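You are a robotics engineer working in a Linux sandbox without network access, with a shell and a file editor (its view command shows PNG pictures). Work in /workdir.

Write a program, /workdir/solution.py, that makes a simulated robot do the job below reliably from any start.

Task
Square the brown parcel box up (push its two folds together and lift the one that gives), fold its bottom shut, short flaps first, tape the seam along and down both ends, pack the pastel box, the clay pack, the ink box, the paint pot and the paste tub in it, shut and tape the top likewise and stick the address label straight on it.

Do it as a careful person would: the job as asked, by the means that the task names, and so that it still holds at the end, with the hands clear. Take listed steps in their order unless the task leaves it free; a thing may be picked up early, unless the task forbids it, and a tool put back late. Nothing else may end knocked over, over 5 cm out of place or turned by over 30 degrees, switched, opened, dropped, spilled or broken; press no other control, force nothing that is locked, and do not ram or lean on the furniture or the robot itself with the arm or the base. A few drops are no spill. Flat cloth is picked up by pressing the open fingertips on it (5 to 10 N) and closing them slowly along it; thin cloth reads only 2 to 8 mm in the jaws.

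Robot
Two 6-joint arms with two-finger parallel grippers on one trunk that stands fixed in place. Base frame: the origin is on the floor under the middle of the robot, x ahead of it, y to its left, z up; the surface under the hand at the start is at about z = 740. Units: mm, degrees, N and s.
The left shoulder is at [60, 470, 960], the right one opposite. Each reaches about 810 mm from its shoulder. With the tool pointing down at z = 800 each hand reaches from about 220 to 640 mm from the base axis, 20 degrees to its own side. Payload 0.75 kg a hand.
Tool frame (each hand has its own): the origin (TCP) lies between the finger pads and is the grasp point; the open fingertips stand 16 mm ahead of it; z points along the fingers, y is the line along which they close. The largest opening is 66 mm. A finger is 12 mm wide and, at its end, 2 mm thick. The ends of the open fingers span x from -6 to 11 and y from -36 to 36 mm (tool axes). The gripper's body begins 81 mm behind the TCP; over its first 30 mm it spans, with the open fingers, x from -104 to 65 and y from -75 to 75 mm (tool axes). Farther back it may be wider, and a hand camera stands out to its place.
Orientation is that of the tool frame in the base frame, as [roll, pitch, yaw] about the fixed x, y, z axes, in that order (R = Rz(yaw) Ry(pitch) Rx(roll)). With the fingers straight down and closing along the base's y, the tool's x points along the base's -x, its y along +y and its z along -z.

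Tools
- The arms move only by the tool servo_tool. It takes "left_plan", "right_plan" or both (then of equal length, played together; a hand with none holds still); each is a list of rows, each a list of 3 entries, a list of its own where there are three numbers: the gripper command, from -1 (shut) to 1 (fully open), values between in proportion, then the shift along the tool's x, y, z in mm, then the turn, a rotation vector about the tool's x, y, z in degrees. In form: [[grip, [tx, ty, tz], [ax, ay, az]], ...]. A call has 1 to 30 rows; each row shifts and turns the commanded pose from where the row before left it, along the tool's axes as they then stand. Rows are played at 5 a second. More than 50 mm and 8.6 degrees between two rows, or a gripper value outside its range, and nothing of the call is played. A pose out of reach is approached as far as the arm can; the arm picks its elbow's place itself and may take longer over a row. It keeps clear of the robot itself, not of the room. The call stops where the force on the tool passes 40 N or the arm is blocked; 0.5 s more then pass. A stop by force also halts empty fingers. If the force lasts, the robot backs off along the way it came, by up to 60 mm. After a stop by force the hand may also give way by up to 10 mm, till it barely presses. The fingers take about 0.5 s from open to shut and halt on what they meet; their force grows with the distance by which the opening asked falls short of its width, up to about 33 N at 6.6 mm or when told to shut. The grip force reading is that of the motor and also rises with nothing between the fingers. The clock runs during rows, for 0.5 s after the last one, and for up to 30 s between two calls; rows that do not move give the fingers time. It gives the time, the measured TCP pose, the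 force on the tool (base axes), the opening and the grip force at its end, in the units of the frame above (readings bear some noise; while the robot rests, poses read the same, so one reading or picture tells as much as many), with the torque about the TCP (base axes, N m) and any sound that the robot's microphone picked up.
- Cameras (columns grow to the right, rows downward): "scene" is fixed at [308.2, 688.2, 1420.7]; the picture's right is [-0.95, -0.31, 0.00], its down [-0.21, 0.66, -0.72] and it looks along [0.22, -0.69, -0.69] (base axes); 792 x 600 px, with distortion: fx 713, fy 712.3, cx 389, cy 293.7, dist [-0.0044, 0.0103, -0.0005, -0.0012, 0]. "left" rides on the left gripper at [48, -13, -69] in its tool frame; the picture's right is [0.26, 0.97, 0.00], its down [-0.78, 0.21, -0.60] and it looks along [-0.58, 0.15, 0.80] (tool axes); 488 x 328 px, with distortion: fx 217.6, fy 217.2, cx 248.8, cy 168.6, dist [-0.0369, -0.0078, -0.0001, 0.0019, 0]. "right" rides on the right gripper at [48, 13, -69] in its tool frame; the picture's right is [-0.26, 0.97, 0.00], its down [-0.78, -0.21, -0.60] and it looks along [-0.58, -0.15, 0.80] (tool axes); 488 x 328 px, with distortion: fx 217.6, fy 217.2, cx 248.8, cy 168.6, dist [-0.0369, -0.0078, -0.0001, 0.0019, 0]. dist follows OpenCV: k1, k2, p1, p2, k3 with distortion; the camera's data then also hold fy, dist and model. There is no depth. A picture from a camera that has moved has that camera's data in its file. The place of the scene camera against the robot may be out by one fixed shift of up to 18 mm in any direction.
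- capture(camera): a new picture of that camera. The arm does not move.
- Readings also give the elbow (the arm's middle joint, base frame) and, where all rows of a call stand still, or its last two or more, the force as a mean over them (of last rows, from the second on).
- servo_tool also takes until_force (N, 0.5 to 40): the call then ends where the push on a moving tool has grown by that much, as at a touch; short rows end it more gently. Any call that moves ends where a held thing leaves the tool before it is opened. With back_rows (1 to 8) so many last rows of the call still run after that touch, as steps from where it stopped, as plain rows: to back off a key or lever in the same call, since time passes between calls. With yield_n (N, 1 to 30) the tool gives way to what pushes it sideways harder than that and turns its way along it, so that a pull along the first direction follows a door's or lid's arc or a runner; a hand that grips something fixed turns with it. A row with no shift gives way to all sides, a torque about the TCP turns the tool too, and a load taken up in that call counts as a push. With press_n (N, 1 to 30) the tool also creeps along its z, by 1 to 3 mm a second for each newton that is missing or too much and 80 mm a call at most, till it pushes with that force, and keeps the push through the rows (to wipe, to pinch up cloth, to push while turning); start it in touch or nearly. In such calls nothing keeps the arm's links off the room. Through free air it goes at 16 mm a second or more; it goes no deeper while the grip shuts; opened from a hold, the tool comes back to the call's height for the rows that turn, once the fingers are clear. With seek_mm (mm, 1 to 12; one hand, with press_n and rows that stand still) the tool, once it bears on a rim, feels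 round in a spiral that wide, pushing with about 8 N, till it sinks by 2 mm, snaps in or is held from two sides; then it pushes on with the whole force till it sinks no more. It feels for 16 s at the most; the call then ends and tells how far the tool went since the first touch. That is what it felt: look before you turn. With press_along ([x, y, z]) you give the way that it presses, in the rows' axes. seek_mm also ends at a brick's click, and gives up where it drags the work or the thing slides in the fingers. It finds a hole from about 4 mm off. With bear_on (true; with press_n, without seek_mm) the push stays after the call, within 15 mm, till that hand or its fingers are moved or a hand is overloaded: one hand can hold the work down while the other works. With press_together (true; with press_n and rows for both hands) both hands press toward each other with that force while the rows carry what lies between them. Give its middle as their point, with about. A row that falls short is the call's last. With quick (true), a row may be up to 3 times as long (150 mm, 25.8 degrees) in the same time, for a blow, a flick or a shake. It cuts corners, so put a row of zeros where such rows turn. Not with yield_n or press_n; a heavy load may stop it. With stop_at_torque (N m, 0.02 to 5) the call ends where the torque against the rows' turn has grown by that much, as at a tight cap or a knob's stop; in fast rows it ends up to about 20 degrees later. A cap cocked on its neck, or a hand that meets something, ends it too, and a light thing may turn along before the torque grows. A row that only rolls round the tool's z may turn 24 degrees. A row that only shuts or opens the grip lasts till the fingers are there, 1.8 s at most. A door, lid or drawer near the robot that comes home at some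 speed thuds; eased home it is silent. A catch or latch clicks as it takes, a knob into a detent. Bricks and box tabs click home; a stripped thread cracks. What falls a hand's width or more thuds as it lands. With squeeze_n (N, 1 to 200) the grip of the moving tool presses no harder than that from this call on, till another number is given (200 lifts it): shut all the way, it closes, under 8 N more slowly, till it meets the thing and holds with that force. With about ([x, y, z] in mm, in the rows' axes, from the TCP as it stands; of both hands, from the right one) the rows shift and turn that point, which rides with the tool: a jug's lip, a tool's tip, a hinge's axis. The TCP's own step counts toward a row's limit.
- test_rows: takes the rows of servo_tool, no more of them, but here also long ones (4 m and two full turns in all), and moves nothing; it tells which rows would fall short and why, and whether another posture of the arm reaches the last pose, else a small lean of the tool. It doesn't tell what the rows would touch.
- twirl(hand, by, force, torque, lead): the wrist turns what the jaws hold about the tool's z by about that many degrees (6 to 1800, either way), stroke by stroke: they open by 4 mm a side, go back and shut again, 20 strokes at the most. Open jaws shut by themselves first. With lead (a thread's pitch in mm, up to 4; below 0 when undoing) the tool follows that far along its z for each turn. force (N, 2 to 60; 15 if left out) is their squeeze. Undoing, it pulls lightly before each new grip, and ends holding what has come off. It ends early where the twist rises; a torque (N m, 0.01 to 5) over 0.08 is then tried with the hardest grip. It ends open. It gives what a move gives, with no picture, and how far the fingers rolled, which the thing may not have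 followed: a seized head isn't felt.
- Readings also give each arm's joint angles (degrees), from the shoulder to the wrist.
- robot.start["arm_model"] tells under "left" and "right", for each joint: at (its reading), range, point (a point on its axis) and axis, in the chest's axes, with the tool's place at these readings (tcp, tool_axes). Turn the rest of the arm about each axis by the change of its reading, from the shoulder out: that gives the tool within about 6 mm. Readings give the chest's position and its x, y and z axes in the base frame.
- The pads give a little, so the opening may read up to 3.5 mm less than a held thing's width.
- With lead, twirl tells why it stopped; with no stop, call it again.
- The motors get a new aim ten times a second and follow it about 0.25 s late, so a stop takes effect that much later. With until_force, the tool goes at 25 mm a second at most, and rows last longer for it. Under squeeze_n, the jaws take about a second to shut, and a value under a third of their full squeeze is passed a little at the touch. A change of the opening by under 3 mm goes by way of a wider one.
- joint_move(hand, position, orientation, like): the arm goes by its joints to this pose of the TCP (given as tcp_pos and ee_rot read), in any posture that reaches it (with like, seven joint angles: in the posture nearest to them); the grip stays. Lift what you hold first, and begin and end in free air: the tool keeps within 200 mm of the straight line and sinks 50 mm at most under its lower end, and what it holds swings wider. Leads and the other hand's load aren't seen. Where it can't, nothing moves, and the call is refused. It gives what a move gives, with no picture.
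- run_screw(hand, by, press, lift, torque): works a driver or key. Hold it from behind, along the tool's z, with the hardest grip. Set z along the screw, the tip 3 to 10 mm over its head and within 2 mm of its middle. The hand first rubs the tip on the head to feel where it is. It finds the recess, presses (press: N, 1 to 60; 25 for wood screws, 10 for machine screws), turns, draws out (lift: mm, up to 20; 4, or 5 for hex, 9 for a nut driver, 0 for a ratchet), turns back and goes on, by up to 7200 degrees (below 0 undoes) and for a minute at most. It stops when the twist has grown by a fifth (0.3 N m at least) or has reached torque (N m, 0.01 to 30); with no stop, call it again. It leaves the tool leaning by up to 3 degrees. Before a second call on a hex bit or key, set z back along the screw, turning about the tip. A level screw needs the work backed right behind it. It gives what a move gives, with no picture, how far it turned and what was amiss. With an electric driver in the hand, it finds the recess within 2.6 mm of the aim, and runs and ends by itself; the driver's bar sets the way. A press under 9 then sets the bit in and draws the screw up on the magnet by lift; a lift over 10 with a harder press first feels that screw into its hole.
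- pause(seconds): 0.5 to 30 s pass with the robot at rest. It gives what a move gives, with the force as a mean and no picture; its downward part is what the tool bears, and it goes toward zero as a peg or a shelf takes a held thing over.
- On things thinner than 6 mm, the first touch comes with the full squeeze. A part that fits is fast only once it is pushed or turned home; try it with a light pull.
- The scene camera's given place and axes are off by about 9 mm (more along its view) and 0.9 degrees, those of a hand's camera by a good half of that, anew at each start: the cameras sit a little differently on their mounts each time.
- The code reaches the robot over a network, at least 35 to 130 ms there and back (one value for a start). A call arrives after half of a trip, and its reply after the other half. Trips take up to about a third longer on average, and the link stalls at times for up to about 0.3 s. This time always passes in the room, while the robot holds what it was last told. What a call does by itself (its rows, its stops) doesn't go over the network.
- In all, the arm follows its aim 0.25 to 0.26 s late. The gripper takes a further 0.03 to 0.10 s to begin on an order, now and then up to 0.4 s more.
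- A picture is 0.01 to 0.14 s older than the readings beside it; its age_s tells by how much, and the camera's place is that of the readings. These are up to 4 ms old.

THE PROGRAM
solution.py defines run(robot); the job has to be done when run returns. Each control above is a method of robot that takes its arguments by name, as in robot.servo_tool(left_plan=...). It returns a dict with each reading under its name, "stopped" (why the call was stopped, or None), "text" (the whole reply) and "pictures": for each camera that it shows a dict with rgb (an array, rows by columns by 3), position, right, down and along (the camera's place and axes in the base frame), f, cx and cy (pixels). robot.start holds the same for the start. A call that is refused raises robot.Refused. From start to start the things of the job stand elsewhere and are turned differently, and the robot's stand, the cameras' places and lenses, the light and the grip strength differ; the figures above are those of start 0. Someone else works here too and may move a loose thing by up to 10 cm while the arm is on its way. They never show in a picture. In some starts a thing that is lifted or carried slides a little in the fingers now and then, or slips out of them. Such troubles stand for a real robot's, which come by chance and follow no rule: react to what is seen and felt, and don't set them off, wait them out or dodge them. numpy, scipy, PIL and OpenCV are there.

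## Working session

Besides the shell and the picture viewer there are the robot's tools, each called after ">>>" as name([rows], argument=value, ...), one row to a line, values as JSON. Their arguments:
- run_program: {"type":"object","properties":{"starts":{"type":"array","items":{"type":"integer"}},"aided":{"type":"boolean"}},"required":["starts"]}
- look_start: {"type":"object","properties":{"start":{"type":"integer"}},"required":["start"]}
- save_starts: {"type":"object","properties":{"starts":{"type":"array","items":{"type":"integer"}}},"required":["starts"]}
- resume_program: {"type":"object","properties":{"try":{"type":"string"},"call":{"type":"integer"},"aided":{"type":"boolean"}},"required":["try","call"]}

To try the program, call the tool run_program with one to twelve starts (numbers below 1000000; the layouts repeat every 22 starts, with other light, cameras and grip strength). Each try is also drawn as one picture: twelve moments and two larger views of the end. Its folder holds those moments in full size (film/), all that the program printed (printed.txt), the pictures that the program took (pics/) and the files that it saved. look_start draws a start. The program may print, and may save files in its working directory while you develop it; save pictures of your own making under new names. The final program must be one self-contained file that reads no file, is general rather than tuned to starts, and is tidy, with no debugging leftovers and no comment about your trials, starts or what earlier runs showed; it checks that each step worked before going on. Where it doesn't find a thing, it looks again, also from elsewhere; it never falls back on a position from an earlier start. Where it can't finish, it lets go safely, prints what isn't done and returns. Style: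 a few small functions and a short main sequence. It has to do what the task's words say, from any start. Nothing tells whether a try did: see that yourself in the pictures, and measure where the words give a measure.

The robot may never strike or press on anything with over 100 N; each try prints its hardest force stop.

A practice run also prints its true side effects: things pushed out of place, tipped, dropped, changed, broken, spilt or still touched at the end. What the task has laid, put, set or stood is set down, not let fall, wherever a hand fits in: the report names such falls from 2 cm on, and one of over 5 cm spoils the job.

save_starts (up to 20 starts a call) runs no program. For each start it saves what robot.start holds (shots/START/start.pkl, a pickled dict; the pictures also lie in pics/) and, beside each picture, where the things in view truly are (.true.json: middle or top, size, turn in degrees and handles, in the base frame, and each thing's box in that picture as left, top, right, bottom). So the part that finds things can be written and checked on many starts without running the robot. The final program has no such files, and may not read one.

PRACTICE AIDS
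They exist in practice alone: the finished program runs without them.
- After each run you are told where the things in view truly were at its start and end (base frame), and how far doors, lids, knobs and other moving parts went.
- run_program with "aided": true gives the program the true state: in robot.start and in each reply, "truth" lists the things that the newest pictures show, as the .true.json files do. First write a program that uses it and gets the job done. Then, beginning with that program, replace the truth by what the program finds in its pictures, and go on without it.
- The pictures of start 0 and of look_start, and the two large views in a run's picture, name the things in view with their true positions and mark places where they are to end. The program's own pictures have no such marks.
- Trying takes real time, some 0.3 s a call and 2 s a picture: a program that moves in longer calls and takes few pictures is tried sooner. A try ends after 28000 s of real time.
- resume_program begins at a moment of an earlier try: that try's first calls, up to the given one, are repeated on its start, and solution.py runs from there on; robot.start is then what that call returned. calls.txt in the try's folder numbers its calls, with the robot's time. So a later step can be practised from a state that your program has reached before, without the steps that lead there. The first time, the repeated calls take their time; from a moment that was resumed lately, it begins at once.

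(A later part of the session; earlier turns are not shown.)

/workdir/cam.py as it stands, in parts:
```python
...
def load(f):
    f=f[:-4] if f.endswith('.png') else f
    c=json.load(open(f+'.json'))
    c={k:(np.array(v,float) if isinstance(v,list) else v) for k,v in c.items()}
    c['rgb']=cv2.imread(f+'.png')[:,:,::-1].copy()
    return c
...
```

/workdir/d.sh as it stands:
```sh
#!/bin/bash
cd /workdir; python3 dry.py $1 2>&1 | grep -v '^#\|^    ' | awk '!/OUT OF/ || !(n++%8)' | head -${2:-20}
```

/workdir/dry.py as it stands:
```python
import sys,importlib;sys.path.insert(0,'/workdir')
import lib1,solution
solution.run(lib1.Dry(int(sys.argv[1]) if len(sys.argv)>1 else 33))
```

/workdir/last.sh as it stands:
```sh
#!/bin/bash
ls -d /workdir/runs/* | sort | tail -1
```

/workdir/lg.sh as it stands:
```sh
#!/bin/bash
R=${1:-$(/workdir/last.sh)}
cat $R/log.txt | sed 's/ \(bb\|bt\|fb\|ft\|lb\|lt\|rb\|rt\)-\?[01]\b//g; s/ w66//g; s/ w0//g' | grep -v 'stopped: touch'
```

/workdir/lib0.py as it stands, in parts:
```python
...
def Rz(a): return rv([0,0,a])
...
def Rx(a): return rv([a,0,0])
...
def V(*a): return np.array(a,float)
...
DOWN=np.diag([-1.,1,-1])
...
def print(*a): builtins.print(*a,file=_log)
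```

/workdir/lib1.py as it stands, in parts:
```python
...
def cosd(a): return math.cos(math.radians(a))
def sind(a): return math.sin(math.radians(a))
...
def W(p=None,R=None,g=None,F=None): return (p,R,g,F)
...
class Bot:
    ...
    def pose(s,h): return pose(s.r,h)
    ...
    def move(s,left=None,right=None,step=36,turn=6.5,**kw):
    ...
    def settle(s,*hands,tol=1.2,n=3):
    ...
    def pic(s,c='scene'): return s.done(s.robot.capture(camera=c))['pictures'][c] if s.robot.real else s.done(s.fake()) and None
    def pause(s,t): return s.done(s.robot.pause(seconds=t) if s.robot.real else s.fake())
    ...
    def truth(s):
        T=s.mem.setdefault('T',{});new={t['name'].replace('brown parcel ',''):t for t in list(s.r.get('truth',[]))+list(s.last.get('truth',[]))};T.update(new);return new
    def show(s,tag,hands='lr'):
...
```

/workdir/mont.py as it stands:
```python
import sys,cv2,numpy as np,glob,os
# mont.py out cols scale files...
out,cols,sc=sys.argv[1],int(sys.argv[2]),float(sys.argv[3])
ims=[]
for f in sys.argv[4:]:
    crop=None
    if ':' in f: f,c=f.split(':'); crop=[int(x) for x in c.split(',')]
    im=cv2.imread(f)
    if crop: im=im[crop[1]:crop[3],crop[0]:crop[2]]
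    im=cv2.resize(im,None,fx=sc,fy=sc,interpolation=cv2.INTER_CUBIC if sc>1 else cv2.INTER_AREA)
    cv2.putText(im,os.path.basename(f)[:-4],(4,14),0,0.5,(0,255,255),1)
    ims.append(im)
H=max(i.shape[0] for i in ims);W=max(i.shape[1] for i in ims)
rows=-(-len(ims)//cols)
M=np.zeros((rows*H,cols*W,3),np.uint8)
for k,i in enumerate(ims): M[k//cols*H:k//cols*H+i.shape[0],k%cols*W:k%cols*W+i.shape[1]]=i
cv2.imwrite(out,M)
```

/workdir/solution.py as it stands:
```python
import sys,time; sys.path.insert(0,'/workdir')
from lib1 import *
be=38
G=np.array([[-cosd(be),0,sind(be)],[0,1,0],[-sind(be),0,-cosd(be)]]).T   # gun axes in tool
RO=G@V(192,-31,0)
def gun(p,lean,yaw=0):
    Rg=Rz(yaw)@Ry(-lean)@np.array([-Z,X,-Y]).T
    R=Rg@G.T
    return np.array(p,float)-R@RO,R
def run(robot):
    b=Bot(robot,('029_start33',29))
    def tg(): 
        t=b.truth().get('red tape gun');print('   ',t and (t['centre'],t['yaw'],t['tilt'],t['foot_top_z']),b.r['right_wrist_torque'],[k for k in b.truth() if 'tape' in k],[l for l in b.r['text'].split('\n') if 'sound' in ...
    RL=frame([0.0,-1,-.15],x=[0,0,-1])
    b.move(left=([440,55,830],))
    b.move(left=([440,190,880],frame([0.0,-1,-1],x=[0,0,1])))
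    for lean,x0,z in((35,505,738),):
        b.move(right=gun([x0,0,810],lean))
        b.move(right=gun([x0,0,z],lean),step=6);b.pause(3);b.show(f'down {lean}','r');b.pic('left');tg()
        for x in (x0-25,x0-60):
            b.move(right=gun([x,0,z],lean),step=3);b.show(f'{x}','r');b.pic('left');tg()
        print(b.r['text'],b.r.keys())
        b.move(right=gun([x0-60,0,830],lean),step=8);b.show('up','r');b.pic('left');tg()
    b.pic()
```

View /workdir/v/a.png

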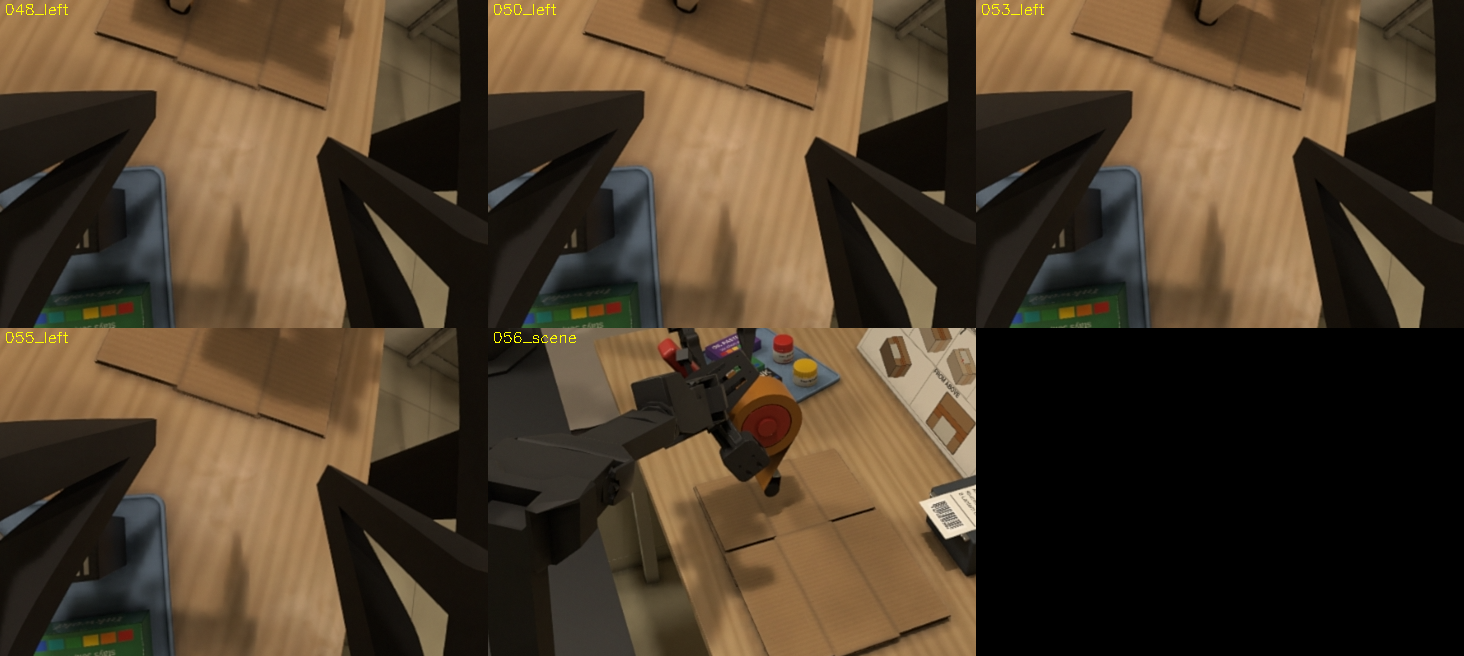

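```bash
cd /workdir; ls runs/027_start33 runs/032_start33; ls runs | tr '\n' ' '; cat runs/027_start33/solution.py 2>/dev/null; ./lg.sh runs/027_start33 | tail -22
```

```text
runs/027_start33:
calls.txt
film
film.png
log.txt
pics
printed.txt
solution.py
state.pkl

runs/032_start33:
calls.txt
film
film.png
log.txt
pics
printed.txt
solution.py
state.pkl
003_start11 004_start11 005_start38 006_start33 007_start33 008_start33 009_start33 010_start33 011_start33 012_start33 013_start33 014_start33 015_start33 016_start33 017_start33 018_start33 018_start38 019_start33 020_start33 021_start33 022_start33 023_start33 024_start33 025_start33 026_start33 027_start33 028_start33 029_start33 030_start33 031_start33 032_start33 import sys,time; sys.path.insert(0,'/workdir')
from lib1 import *
def boxframe(b):
    t=b.truth().get('box inside') if b.robot.real else dict(top=[400,15,823],yaw=-90)
    B=Rz(t['yaw']+90);O=V(*t['top'][:2],740)+B@V(40,0,0)
    return B,(lambda x,y,z:O+B@V(x,y,z))
def run(robot):
    b=Bot(robot,('023_start33',12))
    R=lambda a:Rz(90)@Ry(-a)@DOWN
    B,P=boxframe(b)
    RL=B@Rx(-36)@DOWN;tl=RL@V(0,0,16)
    b.move(left=W(P(-25,122,30)-tl,RL,-1));b.settle('left')
    b.move(left=W(P(-25,120,-7)-tl),step=4);b.show('table')
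    for ra,hr in ((28,3),(28,0.5),(0,1),(28,5)):
        B,P=boxframe(b);b.show(f'try {ra} {hr}')
        RR=B@R(ra);tr=RR@V(5,0,16)
        b.move(right=W(P(-25,-290,20)-tr,RR,-.9));b.settle('right')
        b.move(right=W(P(-25,-290,-4)-tr),step=4)
        dr=b.pose('right')[0][2]+tr[2]-740;print(dr)
        b.move(right=W(P(-25,-288,dr+hr+2)-tr))
        b.move(right=W(P(-25,-277,dr+hr)-tr),step=3);b.settle('right',tol=.7);b.show('touch')
        b.move(right=W(F=B@V(0,4,-1)));b.show('sq')
        b.move(right=W(F=B@V(0,13,-3)));b.show('sq')
        for z in (10,20,35):
            b.move(right=W(P(-25,-277+z*z/320,dr+hr+z)-tr),step=5);b.show(f'up{z}')
        b.move(right=W(P(-25,-277,dr+hr+3)-tr),step=8)
        b.move(right=W(F=[0,0,0]))
        b.move(right=W(P(-25,-290,20)-tr));b.show('rel')
#46 up10 t64 l:[441 160 752] e[23 15 6] F[1 10 11] r:[388 -235 769] e[-9 14 0] F[1 -10 -4] w3 | box[447 40 742] y-97 t0 lw5 rw5
#47 up20 t66 l:[441 160 752] e[23 16 6] F[0 10 10] r:[387 -233 780] e[-10 15 1] F[1 -10 -3] w3 | box[446 40 742] y-97 t0 lw9 rw9
#48 up35 t67 l:[442 161 752] e[23 16 6] F[1 10 10] r:[392 -229 797] e[-6 16 4] F[-1 -12 -2] w3 | box[448 40 742] y-97 t0 lw15 rw15
#51 rel t72 l:[430 147 752] e[12 2 6] F[1 2 5] r:[396 -260 780] e[0 2 3] F[2 0 -3] w2 | box[444 27 742] y-94 t0 lw2 rw2
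#51 try 0 1 t72 l:[430 147 752] e[12 2 6] F[1 2 5] r:[396 -260 780] e[0 2 3] F[2 0 -3] w2 | box[444 27 742] y-94 t0 lw2 rw2
-0.5
#58 touch t81 l:[431 147 752] e[12 2 6] F[-1 4 8] r:[401 -243 756] e[0 -1 0] F[2 0 3] w3 | box[444 27 743] y-94 t1 lw2 rw2
#59 sq t82 l:[431 147 752] e[12 2 6] F[0 3 6] r:[400 -242 756] e[0 0 -1] F[-1 -8 9] w3 | box[444 28 743] y-94 t1 lw2 rw2
#60 sq t83 l:[434 152 752] e[16 7 6] F[-2 8 12] r:[402 -237 756] e[1 6 0] F[0 -18 10] w2 | box[447 33 743] y-95 t1 lw2 rw2
#61 up10 t85 l:[438 157 752] e[20 12 6] F[-1 11 13] r:[398 -231 763] e[-3 11 -3] F[2 -12 -4] w2 | box[449 37 745] y-96 t0 lw2 rw2
#62 up20 t86 l:[439 158 752] e[21 13 6] F[-1 10 12] r:[398 -229 775] e[-3 12 -2] F[0 -14 -4] w2 | box[449 39 749] y-96 t2 lw2 rw2
#63 up35 t88 l:[440 158 752] e[21 13 6] F[0 10 11] r:[398 -227 790] e[-3 11 -1] F[-2 -16 -3] w2 | box[450 39 753] y-96 t4 lw2 rw2
#66 rel t92 l:[440 159 752] e[22 14 6] F[1 6 8] r:[400 -253 778] e[-1 3 2] F[3 2 -2] w2 | box[450 39 743] y-97 t1 lw2 rw2
#66 try 28 5 t92 l:[440 159 752] e[22 14 6] F[1 6 8] r:[400 -253 778] e[-1 3 2] F[3 2 -2] w2 | box[450 39 743] y-97 t1 lw2 rw2
1.1254807003277847
#75 touch t103 l:[439 156 752] e[20 12 6] F[1 8 9] r:[391 -237 763] e[0 1 0] F[0 1 -4] w2 | box[450 37 745] y-97 t2 lw2 rw2
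#76 sq t104 l:[439 156 752] e[20 12 6] F[1 7 9] r:[390 -233 765] e[-1 5 2] F[0 -2 -1] w2 | box[450 37 745] y-97 t2 lw2 rw2
#77 sq t106 l:[439 156 752] e[20 12 6] F[0 8 9] r:[380 -210 769] e[-10 28 7] F[0 1 -2] w2 | box[450 37 745] y-97 t2 lw2 rw2
#78 up10 t107 l:[439 156 752] e[20 11 6] F[1 7 9] r:[381 -208 780] e[-9 29 7] F[1 1 -3] w2 | box[450 37 745] y-97 t2 lw2 rw2
#79 up20 t109 l:[439 156 752] e[20 11 6] F[1 8 10] r:[380 -207 790] e[-11 30 8] F[-1 0 -3] w2 | box[450 37 745] y-97 t2 lw2 rw2
#80 up35 t110 l:[439 156 752] e[20 11 6] F[0 7 9] r:[380 -202 807] e[-11 32 9] F[0 -1 -3] w2 | box[450 37 745] y-97 t2 lw2 rw2
#83 rel t115 l:[439 156 752] e[20 11 6] F[1 7 9] r:[389 -251 780] e[0 0 3] F[3 2 -3] w2 | box[450 37 745] y-97 t2 lw2 rw2
```

```bash
cd /workdir; python3 -c "
import pickle
L=pickle.load(open('layouts.pkl','rb'));print(type(L),len(L))
k=list(L.keys())[0] if isinstance(L,dict) else 0
print(k,str(L[k])[:1500])"
```

```text
<class 'dict'> 22
0 {'brown parcel box': {'name': 'brown parcel box', 'centre': [474.0, -17.0, 742.0], 'size': [220.0, 91.0, 4.0], 'yaw': -87.0, 'tilt': 0, 'foot_top_z': [740.0, 743.0], 'box': [76, -22, 99, 56]}, 'pastel box': {'name': 'pastel box', 'centre': [565.0, 349.0, 757.0], 'size': [100.0, 52.0, 22.0], 'yaw': -66.0, 'tilt': 0, 'foot_top_z': [746.0, 768.0], 'box': [224, 109, 291, 153]}, 'brown parcel box inside': {'name': 'brown parcel box inside', 'top': [435.0, -18.0, 823.0], 'size': [208.0, 148.0], 'yaw': -87.0}, 'clay pack': {'name': 'clay pack', 'centre': [474.0, 357.0, 760.0], 'size': [85.0, 40.0, 28.0], 'yaw': -66.0, 'tilt': 0, 'foot_top_z': [746.0, 774.0], 'box': [250, 54, 318, 98]}, 'ink box': {'name': 'ink box', 'centre': [399.0, 329.0, 773.0], 'size': [42.0, 42.0, 55.0], 'yaw': -66.0, 'tilt': 0, 'foot_top_z': [746.0, 801.0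], 'box': [262, -25, 310, 32]}, 'paint pot': {'name': 'paint pot', 'centre': [517.0, 261.0, 769.0], 'size': [40.0, 40.0, 46.0], 'yaw': 24.0, 'tilt': 0, 'foot_top_z': [746.0, 792.0], 'box': [190, 72, 223, 110]}, 'paste tub': {'name': 'paste tub', 'centre': [437.0, 242.0, 764.0], 'size': [46.0, 46.0, 36.0], 'yaw': 24.0, 'tilt': 0, 'foot_top_z': [746.0, 782.0], 'box': [180, -4, 224, 44]}, 'address label': {'name': 'address label', 'centre': [677.0, -245.0, 815.0], 'size': [76.0, 114.0, 0.0], 'yaw': -107.0, 'tilt': 0, 'foot_top_z': [814.0, 816.0]}, 'brown parcel box front bottom flap': {'name': 'brown parcel box front bottom flap', 'centre': [388.0, -21.0, 742.0],
```

```bash
cd /workdir; cat > lay.py <<'E'
import pickle,numpy as np,cv2
from lib0 import Rz,V
L=pickle.load(open('layouts.pkl','rb'))
S=.28;Wd,H=int(1100*S),int(650*S)
M=np.full((H*5,Wd*5,3),255,np.uint8)
for k,T in sorted(L.items()):
    im=np.full((H,Wd,3),255,np.uint8)
    px=lambda p:(int((520-p[1])*S),int((850-p[0])*S))
    def rect(c,s,yaw,col,off=(0,0)):
        P=[np.array(c[:2])+(Rz(yaw)@V(a*s[0]/2+off[0],b*s[1]/2+off[1],0))[:2] for a,b in((1,1),(1,-1),(-1,-1),(-1,1))]
        cv2.polylines(im,[np.array([px(p) for p in P])],True,col,1,cv2.LINE_AA)
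    for x in (300,500,700): cv2.line(im,px((x,520)),px((x,-600)),(225,225,225))
    for y in (-400,-200,0,200,400): cv2.line(im,px((200,y)),px((850,y)),(225,225,225) if y else (170,170,170))
    t=T['brown parcel box inside'];c=V(*t['top'])+Rz(t['yaw']+90)@V(40,0,0)
    rect(c,(380,250),t['yaw'],(0,80,160),(80,0))
    for n,t in T.items():
        if 'brown' in n or 'centre' not in t: continue
        rect(t['centre'],t['size'],t['yaw'],(0,0,255) if 'gun' in n else (150,0,0) if 'tray' in n else (0,0,0))
    cv2.putText(im,str(k),(3,14),0,.5,(0,0,0));cv2.rectangle(im,(0,0),(Wd-1,H-1),(0,0,0))
    M[k//5*H:k//5*H+H,k%5*Wd:k%5*Wd+Wd]=im
cv2.imwrite('v/a.png',M)
E
python3 lay.py
```

```text
(no output)
```

View /workdir/v/a.png

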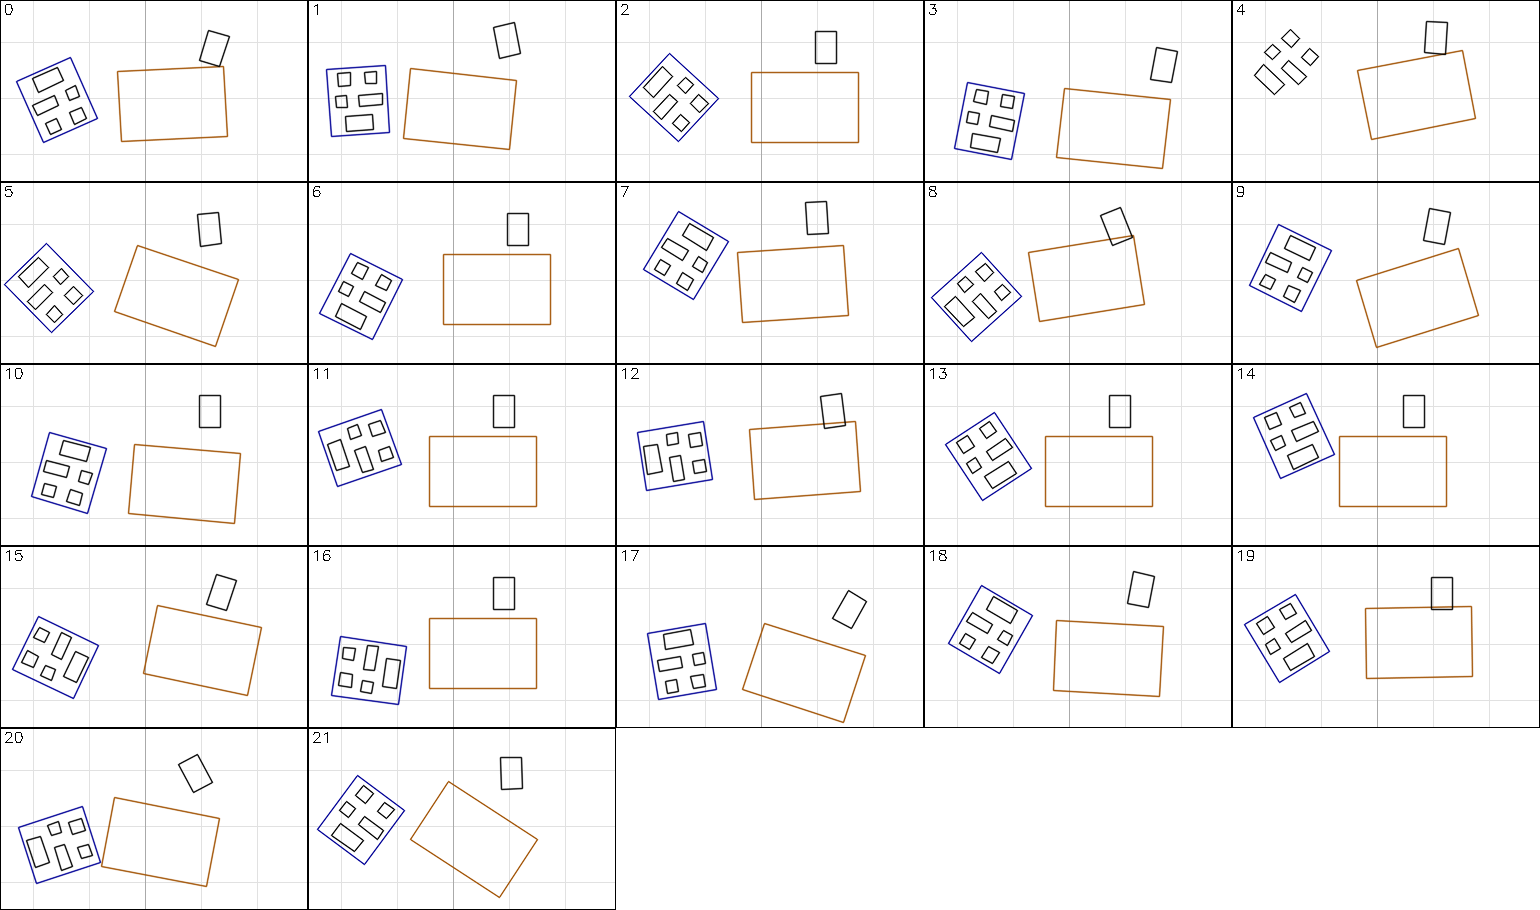

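```bash
cd /workdir; cat > solution.py <<'E'
import sys,time; sys.path.insert(0,'/workdir')
from lib1 import *
def boxframe(b):
    t=b.truth().get('box inside') or b.mem['T']['box inside'] if b.robot.real else dict(top=[425,-25,823],yaw=-90)
    B=Rz(t['yaw']+90);O=V(*t['top'][:2],740)+B@V(40,0,0)
    return B,(lambda x,y,z:O+B@V(x,y,z))
def run(robot):
    b=Bot(robot);b.pic()
    B,P=boxframe(b)
    RL=B@Rx(-25)@DOWN;tl=RL@V(0,0,16)
    RR=B@Rx(19)@DOWN;tr=RR@V(0,-34,16)
    b.move(left=W(P(-15,124,130)-tl,RL,-1),right=W(P(-15,-284,130)-tr,RR,1))
    b.move(left=W(P(-15,120,20)-tl),right=W(P(-15,-284,20)-tr));b.settle('left','right')
    b.move(left=W(P(-15,120,-7)-tl),right=W(P(-15,-284,-4)-tr),step=4);b.show('table')
    dr=b.pose('right')[0][2]+tr[2]-740;print(dr)
    b.move(right=W(P(-15,-283,dr+4)-tr))
    b.move(right=W(P(-15,-262,dr+2)-tr),step=3);b.show('touch');b.pic('right')
    b.move(right=W(F=B@V(0,12,-1)),left=W(F=B@V(0,-6,0)));b.show('sq')
    for a,F in((6,12),(12,10),(20,6),(30,3),(45,1.5),(60,1),(72,1)):
        b.move(right=W(P(-15,-102-160*cosd(a),dr+160*sind(a)-5)-tr,F=B@V(0,F,0)),left=W(F=B@V(0,-F/2,0)),step=8);b.show(f'up{a}')
    b.pic()
    b.move(right=W(P(-15,-125-160*cosd(45),160*sind(45)+15)-tr,F=V(0,0,0)),left=W(F=V(0,0,0)),step=12);b.show('back')
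    b.move(right=W(P(-15,-300,220)-tr),left=W(P(-15,170,150)-tl));b.show('rel');b.pause(3);b.show('rest');b.pic()
E
./d.sh
```

```text
-4.0
```

>>> run_program(starts=[33], aided=true)

```text
start 33: the program ran to its end; ended at 34 s after 23 calls; force stops 0; side effects: none; picture: runs/033_start33/film.png
truly, at the start (base frame, mm): brown parcel box middle [465.0, -25.0, 742.0], turned -90.0 degrees; pastel box middle [524.0, 411.0, 757.0], turned 19.0 degrees; brown parcel box inside top [425.0, -25.0, 823.0], turned -90.0 degrees; clay pack middle [508.0, 320.0, 760.0], turned 19.0 degrees; ink box middle [529.0, 243.0, 773.0], turned 19.0 degrees; paint pot middle [607.0, 355.0, 769.0], turned 109.0 degrees; paste tub middle [619.0, 274.0, 764.0], turned 109.0 degrees; address label middle [679.0, -180.0, 815.0], turned -90.0 degrees; goods tray middle [550.0, 335.0, 745.0], turned 19.0 degrees; brown parcel box front bottom flap middle [379.0, -25.0, 742.0], turned to 0.0 degrees (shut 90.0, open 0.0); brown parcel box left bottom flap middle [383.0, 5.0, 748.0], turned to 0.0 degrees (shut 90.0, open 0.0); brown parcel box back bottom flap middle [379.0, -185.0, 751.0], turned to 0.0 degrees (shut 90.0, open 0.0); brown parcel box right bottom flap middle [383.0, -215.0, 745.0], turned to -0.0 degrees (shut 90.0, open 0.0); brown parcel box left wall middle [465.0, 5.0, 748.0], turned to 2.0 degrees (shut 90.0, open 0.0); brown parcel box back wall middle [465.0, -185.0, 751.0], turned to 178.0 degrees (shut 90.0, open 0.0); brown parcel box right wall middle [465.0, -215.0, 745.0], turned to 2.0 degrees (shut 90.0, open 0.0)
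truly, at the end (base frame, mm): brown parcel box middle [483.0, -7.0, 742.0], turned -88.0 degrees; pastel box middle [524.0, 411.0, 757.0], turned 19.0 degrees; brown parcel box inside top [443.0, -8.0, 823.0], turned -88.0 degrees; clay pack middle [508.0, 320.0, 760.0], turned 19.0 degrees; ink box middle [529.0, 243.0, 773.0], turned 19.0 degrees; paint pot middle [607.0, 355.0, 769.0], turned 109.0 degrees; paste tub middle [619.0, 274.0, 764.0], turned 109.0 degrees; address label middle [679.0, -180.0, 815.0], turned -90.0 degrees; brown parcel box left wall middle [482.0, 24.0, 748.0], turned to 2.0 degrees (shut 90.0, open 0.0); brown parcel box left bottom flap middle [400.0, 21.0, 749.0], turned to -0.3 degrees (shut 90.0, open 0.0); brown parcel box left top flap middle [564.0, 26.0, 749.0], turned to -0.4 degrees (shut 90.0, open 0.0); brown parcel box front bottom flap middle [397.0, -9.0, 742.0], turned to 0.6 degrees (shut 90.0, open 0.0); red tape gun middle [496.0, -390.0, 769.0], turned 0.0 degrees; brown parcel box front top flap middle [569.0, -4.0, 742.0], turned to 0.5 degrees (shut 90.0, open 0.0); goods tray middle [550.0, 335.0, 745.0], turned 19.0 degrees; brown parcel box right bottom flap middle [406.0, -199.0, 745.0], turned to 0.2 degrees (shut 90.0, open 0.0)
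truly, parts that move: brown parcel box front bottom flap turns from 90 (shut) to 0 (open) degrees: 0 at the start, 0 to 0.6 on the way, 0.6 at the end; brown parcel box left bottom flap turns from 90 (shut) to 0 (open) degrees: 0 at the start, -0.3 to 0 on the way, -0.3 at the end; brown parcel box back bottom flap turns from 90 (shut) to 0 (open) degrees: 0 at the start, 0 to 0 on the way, 0 at the end; brown parcel box right bottom flap turns from 90 (shut) to 0 (open) degrees: -0 at the start, -0 to 0.2 on the way, 0.2 at the end; brown parcel box left wall turns from 90 (shut) to 0 (open) degrees: 2 at the start, 2 to 2 on the way, 2 at the end; brown parcel box back wall turns from 90 (shut) to 0 (open) degrees: 178 at the start, 178 to 178 on the way, 178 at the end; brown parcel box right wall turns from 90 (shut) to 0 (open) degrees: 2 at the start, 2 to 2 on the way, 2 at the end; brown parcel box right top flap turns from 90 (shut) to 0 (open) degrees: -0 at the start, -0 to 0.6 on the way, 0.6 at the end
```

```bash
cd /workdir; ./lg.sh | cut -c1-250; P=$(./last.sh)/pics; python3 mont.py v/a.png 3 1 $(ls $P/*_right.png | tail -1) $(ls $P/*_scene.png | tail -2 | sed 's/$/:100,200,588,528/')
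```

```text
#7 table t10 l:[454 100 753] e[4 -1 6] F[-5 3 4] r:[450 -281 766] e[0 1 4] F[-4 -4 12] | box[465 -25 742] y-90 t0 lw2 rw2
0.3023855388676111
#9 touch t14 l:[455 99 753] e[5 -2 5] F[-6 5 4] r:[454 -261 772] e[4 -1 4] F[-5 -3 2] | box[465 -18 742] y-90 t0 lw2 rw2
#11 sq t15 l:[467 109 753] e[17 7 5] F[-2 14 4] r:[455 -252 775] e[5 9 6] F[0 -15 1] | box[474 -8 742] y-91 t0 lw2 rw2
#12 up6 t17 l:[468 111 753] e[18 9 5] F[-2 16 4] r:[455 -250 787] e[5 9 9] F[2 -14 -3] | box[475 -6 746] y-92 t2 lw2 rw2
#13 up12 t18 l:[469 111 753] e[19 9 5] F[-1 14 4] r:[453 -248 800] e[3 8 6] F[-1 -12 -3] | box[474 -6 750] y-92 t4 lw2 rw2
#14 up20 t19 l:[469 111 753] e[19 9 5] F[-1 9 9] r:[452 -245 821] e[2 5 5] F[1 -8 -4] | box[475 -6 756] y-92 t7 lw2 rw2
#15 up30 t21 l:[469 111 753] e[19 9 5] F[0 6 6] r:[454 -241 847] e[4 -2 5] F[0 -7 -2] | box[475 -5 763] y-92 t11 lw2 rw2
#16 up45 t23 l:[469 111 753] e[19 9 5] F[0 5 5] r:[462 -231 880] e[12 -18 5] F[0 -8 -1] | box[477 -2 773] y-91 t16 lw2 rw2
#17 up60 t24 l:[469 112 753] e[19 10 5] F[-2 8 5] r:[476 -220 907] e[26 -40 7] F[-4 -18 4] | box[481 2 781] y-88 t21 lw2 rw2
  stopped: stopped in row 5 (right hand): the arm was blocked (hand on something outside); the commanded pose is now the 
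#18 up72 t26 l:[470 113 753] e[0 0 0] F[1 -1 0] r:[489 -216 918] e[0 0 0] F[4 2 0] | box[483 -6 745] y-88 t1 lw2 rw2
#20 back t28 l:[473 111 759] e[4 -2 6] F[-5 3 1] r:[450 -233 902] e[0 3 8] F[5 2 0] | box[483 -7 742] y-88 t0 lw2 rw2
#21 rel t30 l:[451 151 911] e[1 -1 7] F[4 -2 -2] r:[450 -298 994] e[0 0 8] F[0 1 -3] | box[483 -7 742] y-88 t0 lw2
#22 rest t34 l:[451 151 912] e[1 0 7] F[4 -1 -2] r:[450 -298 996] e[0 0 9] F[1 0 -2] | box[483 -7 742] y-88 t0 lw2
```

View /workdir/v/a.png

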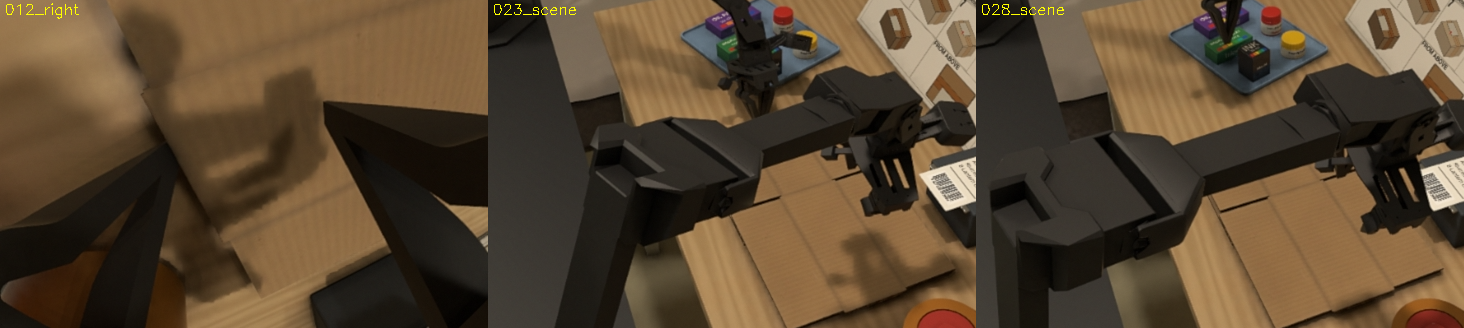

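```bash
cd /workdir; ./lg.sh runs/027_start33 | head -16 | cut -c1-160; python3 - <<'E'
import pickle
for r,ns in(('027_start33',(24,25,26,27,28,29,43,44,45,46,47)),('033_start33',(7,9,11,12,13))):
    S=pickle.load(open(f'runs/{r}/state.pkl','rb'))
    for n in ns:
        T={t['name']:t for t in S[n][3].get('truth',[])}
        print(r[:3],n,[(k[17:],t.get('now')) for k,t in T.items() if 'wall' in k],T.get('brown parcel box',{}).get('foot_top_z'))
E
```

```text
#17 table t28 l:[422 144 752] e[3 -1 6] F[-8 8 12] r:[436 -173 812] e[3 3 11] F[2 1 -2] | box[439 15 742] y-92 t0 lw2 rw2
#17 try 28 3 t28 l:[422 144 752] e[3 -1 6] F[-8 8 12] r:[436 -173 812] e[3 3 11] F[2 1 -2] | box[439 15 742] y-92 t0 lw2 rw2
1.2254807003278074
#26 touch t39 l:[423 143 752] e[4 -2 6] F[-5 5 11] r:[405 -264 761] e[0 1 0] F[-3 -1 1] w2 | box[440 17 742] y-92 t0 lw2 rw2
#27 sq t40 l:[423 143 752] e[4 -2 6] F[-6 6 10] r:[403 -256 761] e[-2 8 0] F[-2 -2 2] w2 | box[442 23 742] y-93 t0 lw2 rw2
#28 sq t42 l:[432 152 752] e[14 7 6] F[-2 7 8] r:[398 -245 763] e[-6 19 2] F[-3 -8 2] w2 | box[443 33 742] y-95 t0 lw2 rw2
#29 up10 t43 l:[435 154 752] e[16 10 6] F[-2 8 9] r:[399 -242 775] e[-5 22 4] F[2 -6 -4] w2 | box[444 35 746] y-95 t2 lw2 rw2
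#30 up20 t44 l:[435 154 752] e[16 10 6] F[-2 8 9] r:[399 -242 784] e[-6 22 4] F[2 -6 -5] w2 | box[444 35 748] y-95 t3 lw2 rw2
#31 up35 t46 l:[435 155 752] e[17 10 6] F[-2 8 8] r:[399 -240 801] e[-6 21 5] F[0 -7 -3] w2 | box[444 36 753] y-95 t6 lw2 rw2
#34 rel t50 l:[430 148 752] e[11 3 6] F[-3 6 8] r:[404 -276 779] e[0 2 2] F[3 0 -4] w2 | box[442 28 742] y-94 t0 lw2 rw2
#34 try 28 0.5 t50 l:[430 148 752] e[11 3 6] F[-3 6 8] r:[404 -276 779] e[0 2 2] F[3 0 -4] w2 | box[442 28 742] y-94 t0 lw2 rw2
1.6254807003277847
#43 touch t61 l:[430 147 752] e[12 2 6] F[-1 4 7] r:[398 -251 758] e[0 -1 0] F[3 -3 0] w2 | box[442 28 742] y-94 t0 lw2 rw2
#44 sq t62 l:[432 150 752] e[14 5 6] F[-1 5 8] r:[396 -248 758] e[-1 1 0] F[2 -6 -2] w2 | box[443 30 742] y-95 t0 lw2 rw2
#45 sq t63 l:[441 160 752] e[22 15 6] F[0 10 11] r:[391 -236 761] e[-6 13 2] F[1 -11 -2] w3 | box[447 40 742] y-97 t0 lw2 rw2
#46 up10 t64 l:[441 160 752] e[23 15 6] F[1 10 11] r:[388 -235 769] e[-9 14 0] F[1 -10 -4] w3 | box[447 40 742] y-97 t0 lw5 rw5
027 24 [('right wall', 2.0), ('left wall', 2.0), ('back wall', 178.0)] [740.0, 744.0]
027 25 [('right wall', 2.0), ('left wall', 2.0), ('back wall', 178.0)] [740.0, 743.0]
027 26 [('right wall', 2.0), ('left wall', 2.0), ('back wall', 178.0)] [740.0, 743.0]
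027 27 [('left wall', 2.0), ('right wall', 2.0), ('back wall', 178.0)] [740.0, 743.0]
027 28 [('left wall', 2.0), ('right wall', 2.0), ('back wall', 178.0)] [740.0, 744.0]
027 29 [('left wall', 2.0), ('right wall', 2.0), ('back wall', 178.0)] [740.0, 751.0]
027 43 [('left wall', 2.0), ('right wall', 2.0), ('back wall', 178.0)] [740.0, 743.0]
027 44 [('left wall', 2.0), ('right wall', 2.0), ('back wall', 178.0)] [740.0, 743.0]
027 45 [('left wall', 2.0), ('right wall', 2.0), ('back wall', 178.0)] [740.0, 743.0]
027 46 [('left wall', 4.6), ('right wall', 4.6), ('back wall', 175.4)] [740.0, 744.0]
027 47 [('left wall', 8.6), ('right wall', 8.6), ('back wall', 171.4)] [740.0, 743.0]
033 7 [('right wall', 2.0), ('left wall', 2.0), ('back wall', 178.0)] [740.0, 743.0]
033 9 [('right wall', 2.0), ('back wall', 178.0), ('left wall', 2.0)] [740.0, 744.0]
033 11 [('right wall', 2.0), ('back wall', 178.0), ('left wall', 2.0)] [740.0, 744.0]
033 12 [('right wall', 2.0), ('left wall', 2.0), ('back wall', 178.0)] [740.0, 751.0]
033 13 [('right wall', 2.0), ('left wall', 2.0), ('back wall', 178.0)] [740.0, 759.0]
```

```bash
cd /workdir; cat > solution.py <<'E'
import sys,time; sys.path.insert(0,'/workdir')
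from lib1 import *
def boxframe(b):
    t=b.truth().get('box inside') or b.mem['T']['box inside'] if b.robot.real else dict(top=[425,-25,823],yaw=-90)
    B=Rz(t['yaw']+90);O=V(*t['top'][:2],740)+B@V(40,0,0)
    return B,(lambda x,y,z:O+B@V(x,y,z))
def run(robot):
    b=Bot(robot);b.pic()
    for la,ra,h in((19,10,3),(19,10,3),(19,28,2.5),(19,17,3),(24,4,3)):
        B,P=boxframe(b)
        RL=B@Rx(-la)@Rz(-90)@DOWN;tl=RL@V(6,0,16)
        RR=B@Rx(ra)@Rz(90)@DOWN;tr=RR@V(6,0,16)
        if b.n<3: b.move(left=W(P(-15,134,130)-tl,RL,-1),right=W(P(-15,-294,130)-tr,RR,-1))
        b.move(left=W(P(-15,131,20)-tl,RL),right=W(P(-15,-294,20)-tr,RR));b.settle('left','right')
        b.move(left=W(P(-15,131,-4)-tl),right=W(P(-15,-294,-4)-tr),step=4)
        dl=b.pose('left')[0][2]+tl[2]-740;dr=b.pose('right')[0][2]+tr[2]-740;print('---',la,ra,h,round(dl,1),round(dr,1))
        b.move(right=W(P(-15,-293,dr+h+2)-tr),left=W(P(-15,131,dl-2)-tl))
        b.move(right=W(P(-15,-280,dr+h)-tr),left=W(P(-15,120,dl-2)-tl),step=3);b.settle('right');b.show('touch')
        b.move(right=W(F=B@V(0,8,0)),left=W(F=B@V(0,-8,0)));b.show('sq')
        b.move(right=W(P(-15,-280,dr+h+10)-tr),step=3);b.show('up')
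        for F in(12,16,20):
            b.move(right=W(F=B@V(0,F,0)),left=W(F=B@V(0,-F,0)));b.show(f'F{F}')
        b.move(right=W(P(-15,-280,dr+h+3)-tr,F=V(0,0,0)),left=W(F=V(0,0,0)),step=3)
        b.move(right=[W(P(-15,-294,dr+h+3)-tr),W(P(-15,-294,25)-tr)],left=[W(P(-15,128,8)-tl),W(P(-15,131,25)-tl)],step=8);b.show('rel')
E
./d.sh
```

```text
--- 19 10 3 -4.0 -4.0
--- 19 10 3 -4.0 -4.0
--- 19 28 2.5 -4.0 -4.0
--- 19 17 3 -4.0 -4.0
--- 24 4 3 -4.0 -4.0
```

>>> run_program(starts=[33], aided=true)

```text
start 33: the program ran to its end; ended at 110 s after 77 calls; force stops 0; side effects: none; picture: runs/034_start33/film.png
truly, at the start (base frame, mm): brown parcel box middle [465.0, -25.0, 742.0], turned -90.0 degrees; pastel box middle [524.0, 411.0, 757.0], turned 19.0 degrees; brown parcel box inside top [425.0, -25.0, 823.0], turned -90.0 degrees; clay pack middle [508.0, 320.0, 760.0], turned 19.0 degrees; ink box middle [529.0, 243.0, 773.0], turned 19.0 degrees; paint pot middle [607.0, 355.0, 769.0], turned 109.0 degrees; paste tub middle [619.0, 274.0, 764.0], turned 109.0 degrees; address label middle [679.0, -180.0, 815.0], turned -90.0 degrees; goods tray middle [550.0, 335.0, 745.0], turned 19.0 degrees; brown parcel box front bottom flap middle [379.0, -25.0, 742.0], turned to 0.0 degrees (shut 90.0, open 0.0); brown parcel box left bottom flap middle [383.0, 5.0, 748.0], turned to 0.0 degrees (shut 90.0, open 0.0); brown parcel box back bottom flap middle [379.0, -185.0, 751.0], turned to 0.0 degrees (shut 90.0, open 0.0); brown parcel box right bottom flap middle [383.0, -215.0, 745.0], turned to -0.0 degrees (shut 90.0, open 0.0); brown parcel box left wall middle [465.0, 5.0, 748.0], turned to 2.0 degrees (shut 90.0, open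 0.0); brown parcel box back wall middle [465.0, -185.0, 751.0], turned to 178.0 degrees (shut 90.0, open 0.0); brown parcel box right wall middle [465.0, -215.0, 745.0], turned to 2.0 degrees (shut 90.0, open 0.0)
truly, at the end (base frame, mm): brown parcel box middle [500.0, 30.0, 742.0], turned -95.0 degrees; pastel box middle [524.0, 411.0, 757.0], turned 19.0 degrees; brown parcel box inside top [461.0, 34.0, 823.0], turned -95.0 degrees; clay pack middle [508.0, 320.0, 760.0], turned 19.0 degrees; ink box middle [529.0, 243.0, 773.0], turned 19.0 degrees; paint pot middle [607.0, 355.0, 769.0], turned 109.0 degrees; paste tub middle [619.0, 274.0, 764.0], turned 109.0 degrees; address label middle [679.0, -180.0, 815.0], turned -90.0 degrees; brown parcel box left wall middle [503.0, 60.0, 748.0], turned to 2.0 degrees (shut 90.0, open 0.0); brown parcel box left bottom flap middle [421.0, 67.0, 749.0], turned to -0.2 degrees (shut 90.0, open 0.0); red tape gun middle [500.0, -391.0, 769.0], turned -1.0 degrees; brown parcel box front bottom flap middle [414.0, 38.0, 742.0], turned to 0.5 degrees (shut 90.0, open 0.0); brown parcel box left top flap middle [585.0, 53.0, 749.0], turned to -0.1 degrees (shut 90.0, open 0.0); brown parcel box front top flap middle [586.0, 23.0, 742.0], turned to 0.3 degrees (shut 90.0, open 0.0); brown parcel box right bottom flap middle [402.0, -152.0, 745.0], turned to 0.3 degrees (shut 90.0, open 0.0); brown parcel box back wall middle [486.0, -129.0, 751.0], turned to 178.0 degrees (shut 90.0, open 0.0)
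truly, parts that move: brown parcel box front bottom flap turns from 90 (shut) to 0 (open) degrees: 0 at the start, 0 to 0.5 on the way, 0.5 at the end; brown parcel box left bottom flap turns from 90 (shut) to 0 (open) degrees: 0 at the start, -0.2 to 0.1 on the way, -0.2 at the end; brown parcel box back bottom flap turns from 90 (shut) to 0 (open) degrees: 0 at the start, 0 to 0.1 on the way, 0 at the end; brown parcel box right bottom flap turns from 90 (shut) to 0 (open) degrees: -0 at the start, -0 to 0.3 on the way, 0.3 at the end; brown parcel box left wall turns from 90 (shut) to 0 (open) degrees: 2 at the start, 2 to 7.5 on the way, 2 at the end; brown parcel box back wall turns from 90 (shut) to 0 (open) degrees: 178 at the start, 172.5 to 178 on the way, 178 at the end; brown parcel box right wall turns from 90 (shut) to 0 (open) degrees: 2 at the start, 2 to 7.5 on the way, 2 at the end; brown parcel box right top flap turns from 90 (shut) to 0 (open) degrees: -0 at the start, -0 to 0.3 on the way, 0.1 at the end
```

```bash
cd /workdir; ./lg.sh | sed 's/ [lr]:\[[^]]*\]//g; s/ rw[0-9]*//; s/ t[0-9][0-9]* / /' | cut -c1-250
```

```text
--- 19 10 3 -0.7 0.4
#10 touch e[4 2 2] F[-3 5 4] e[0 0 0] F[5 1 -3] | box[465 -25 742] y-90 t0 lw2
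#11 sq e[3 -4 3] F[0 11 1] e[1 1 1] F[4 -11 -3] | box[467 -26 743] y-90 t0 lw2
#12 up e[4 -4 3] F[1 11 0] e[-1 2 -2] F[1 -10 -3] | box[467 -26 745] y-91 t1 lw2
#13 F12 e[6 -4 3] F[-1 19 1] e[-1 3 -1] F[2 -18 -2] | box[469 -26 744] y-91 t1 lw5
#14 F16 e[8 -2 4] F[-2 25 1] e[1 4 2] F[3 -22 -2] | box[471 -25 743] y-91 t1 lw6
  stopped: stopped in row 2 (left hand): the arm was blocked (hand on something outside); the commanded pose is now the m
#15 F20 e[0 0 0] F[1 0 0] e[0 0 0] F[-1 -1 0] | box[473 -24 743] y-91 t1 lw2
#17 rel e[-3 -2 2] F[2 -2 -3] e[1 -3 1] F[0 0 -3] | box[472 -25 742] y-91 t0 lw2
--- 19 10 3 -0.9 0.3
#24 touch e[2 1 2] F[-4 4 1] e[0 0 0] F[-3 -1 2] | box[472 -25 742] y-91 t0 lw2
#25 sq e[3 -3 3] F[-4 16 2] e[1 3 1] F[-4 -13 2] | box[475 -24 743] y-91 t1 lw2
#26 up e[3 -2 3] F[-4 15 1] e[2 4 1] F[-1 -12 -4] | box[476 -24 745] y-91 t1 lw2
#27 F12 e[6 -2 4] F[0 20 0] e[2 4 2] F[1 -19 -2] | box[478 -24 746] y-92 t1 lw2
  stopped: stopped in row 2 (left hand): the arm was blocked (hand on something outside); the commanded pose is now the m
#28 F16 e[0 0 0] F[1 0 1] e[0 0 0] F[0 -1 0] | box[481 -25 743] y-92 t1 lw2
#29 F20 e[-55 -82 20] F[-3 2 2] e[-22 78 13] F[1 0 -3] | box[481 -25 742] y-92 t0 lw2
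#31 rel e[3 0 5] F[6 -4 -3] e[-1 1 1] F[0 0 -4] | box[480 -26 742] y-91 t0 lw2
--- 19 28 2.5 0.7 1.1
#40 touch e[1 -1 2] F[-4 3 2] e[-1 1 0] F[5 0 -4] | box[480 -26 742] y-91 t0 lw2
#41 sq e[3 -3 3] F[-2 15 2] e[2 1 3] F[4 -12 -3] | box[484 -26 744] y-91 t1 lw2
#42 up e[3 -4 3] F[-2 14 1] e[1 2 2] F[2 -11 -3] | box[483 -27 743] y-92 t1 lw6
#43 F12 e[5 -4 4] F[-1 21 1] e[1 2 3] F[3 -18 -3] | box[484 -27 744] y-92 t1 lw8
  stopped: stopped in row 2 (left hand): the arm was blocked (hand on something outside); the commanded pose is now the m
#44 F16 e[0 0 0] F[1 1 1] e[0 0 0] F[0 -1 0] | box[488 -26 747] y-92 t2 lw5
#45 F20 e[-59 -86 20] F[1 -1 1] e[-26 70 12] F[0 0 -4] | box[487 -27 742] y-92 t0 lw2
#47 rel e[1 -3 5] F[5 -4 -3] e[1 0 2] F[4 0 -4] | box[485 -29 742] y-91 t0 lw2
--- 19 17 3 0.7 4.1
#55 touch e[1 0 2] F[-4 3 1] e[-1 0 0] F[1 0 1] | box[485 -29 742] y-91 t0 lw2
#56 sq e[1 -3 3] F[-6 17 1] e[-1 3 0] F[1 -12 1] | box[487 -28 744] y-91 t1 lw2
#57 up e[1 -2 3] F[-3 15 1] e[-2 4 -1] F[2 -11 -3] | box[487 -28 743] y-92 t1 lw6
#58 F12 e[4 -2 4] F[-3 22 2] e[-1 4 1] F[3 -18 -1] | box[489 -28 744] y-92 t1 lw7
  stopped: stopped in row 2 (left hand): the arm was blocked (hand on something outside); the commanded pose is now the m
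#59 F16 e[0 0 0] F[0 0 0] e[0 0 0] F[0 -2 0] | box[493 -28 746] y-92 t2 lw4
#60 F20 e[-60 -84 18] F[-2 2 0] e[-27 76 9] F[1 0 -3] | box[492 -28 742] y-92 t0 lw2
#62 rel e[1 -1 3] F[6 -4 -3] e[2 1 2] F[3 0 -4] | box[492 -28 742] y-92 t0 lw2
--- 24 4 3 0.0 -0.3
#70 touch e[2 -1 3] F[-4 3 2] e[0 -1 0] F[1 0 2] | box[492 -28 742] y-92 t0 lw2
#71 sq e[0 -8 7] F[2 8 5] e[-1 4 -1] F[-1 -12 2] | box[493 -25 742] y-92 t0 lw2
#72 up e[0 -9 7] F[2 10 4] e[-1 5 -1] F[3 -10 -4] | box[493 -25 745] y-92 t2 lw2
#73 F12 e[-25 -42 12] F[-2 3 1] e[-14 37 2] F[2 0 -3] | box[485 2 742] y-93 t0 lw2
#74 F16 e[-47 -67 15] F[-2 2 0] e[-22 64 6] F[2 0 -3] | box[485 2 742] y-93 t0 lw2
#75 F20 e[-61 -83 18] F[-1 2 0] e[-27 78 8] F[1 0 -2] | box[485 2 742] y-93 t0 lw2
#77 rel e[1 -1 4] F[6 -3 -3] e[-2 1 -1] F[0 0 -4] | box[500 30 742] y-95 t0 lw2
```

```bash
cd /workdir; cat > solution.py <<'E'
import sys,time; sys.path.insert(0,'/workdir')
from lib1 import *
def boxframe(b):
    t=b.truth().get('box inside') or b.mem['T']['box inside'] if b.robot.real else dict(top=[425,-25,823],yaw=-90)
    B=Rz(t['yaw']+90);O=V(*t['top'][:2],740)+B@V(40,0,0)
    return B,(lambda x,y,z:O+B@V(x,y,z))
def run(robot):
    b=Bot(robot);b.pic()
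    la,ra,h=19,24,2.5
    B,P=boxframe(b);x=-8
    RL=B@Rx(-la)@Rz(-90)@DOWN;tl=RL@V(6,0,16)
    RR=B@Rx(ra)@Rz(90)@DOWN;tr=RR@V(6,0,16)
    b.move(left=W(P(x,134,130)-tl,RL,-1),right=W(P(x,-294,130)-tr,RR,-1))
    b.move(left=W(P(x,131,20)-tl,RL),right=W(P(x,-294,20)-tr,RR));b.settle('left','right')
    b.move(left=W(P(x,131,-4)-tl),right=W(P(x,-294,-4)-tr),step=4)
    dl=b.pose('left')[0][2]+tl[2]-740;dr=b.pose('right')[0][2]+tr[2]-740;print('---',la,ra,h,round(dl,1),round(dr,1))
    b.move(right=W(P(x,-293,dr+h+2)-tr),left=W(P(x,131,dl-2)-tl))
    b.move(right=W(P(x,-280,dr+h)-tr),left=W(P(x,120,dl-2)-tl),step=3);b.settle('right');b.show('touch')
    b.move(right=W(F=B@V(0,7,0)),left=W(P(x,120,dl-5)-tl,F=B@V(0,-7,0)));b.show('sq')
    for a,F in((6,11),(11,10),(18,6),(28,3),(40,1.5),(52,1),(62,1)):
        b.move(right=W(P(x,-120-160*cosd(a),dr+h+160*(sind(a)-sind(2)))-tr,F=B@V(0,F,0)),left=W(F=B@V(0,-F,0)),step=6);b.show(f'up{a}')
    b.pic()
    b.move(right=W(P(x,-135-160*cosd(45),160*sind(45))-tr,F=V(0,0,0)),left=W(F=V(0,0,0)),step=12);b.show('back')
    b.move(right=W(P(x,-300,120)-tr),step=12);b.show('back')
    b.move(right=W(P(x,-300,220)-tr),left=W(P(x,170,150)-tl));b.show('rel');b.pause(3);b.show('rest');b.pic()
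E
./d.sh; cat > lg.sh <<'E'
#!/bin/bash
R=${1:-$(/workdir/last.sh)}
cat $R/log.txt | sed 's/ \(bb\|bt\|fb\|ft\|lb\|lt\|rb\|rt\)-\?[01]\b//g; s/ w66//g; s/ w0//g; s/ rw[0-9]*//; s/ t[0-9][0-9]* l:/ l:/' | grep -v 'stopped: touch'
E
cat > ls.sh <<'E'
#!/bin/bash
/workdir/lg.sh $1 | sed 's/ [lr]:\[[^]]*\]//g'
E
chmod +x ls.sh
```

```text
--- 19 24 2.5 -4.0 -4.0
```

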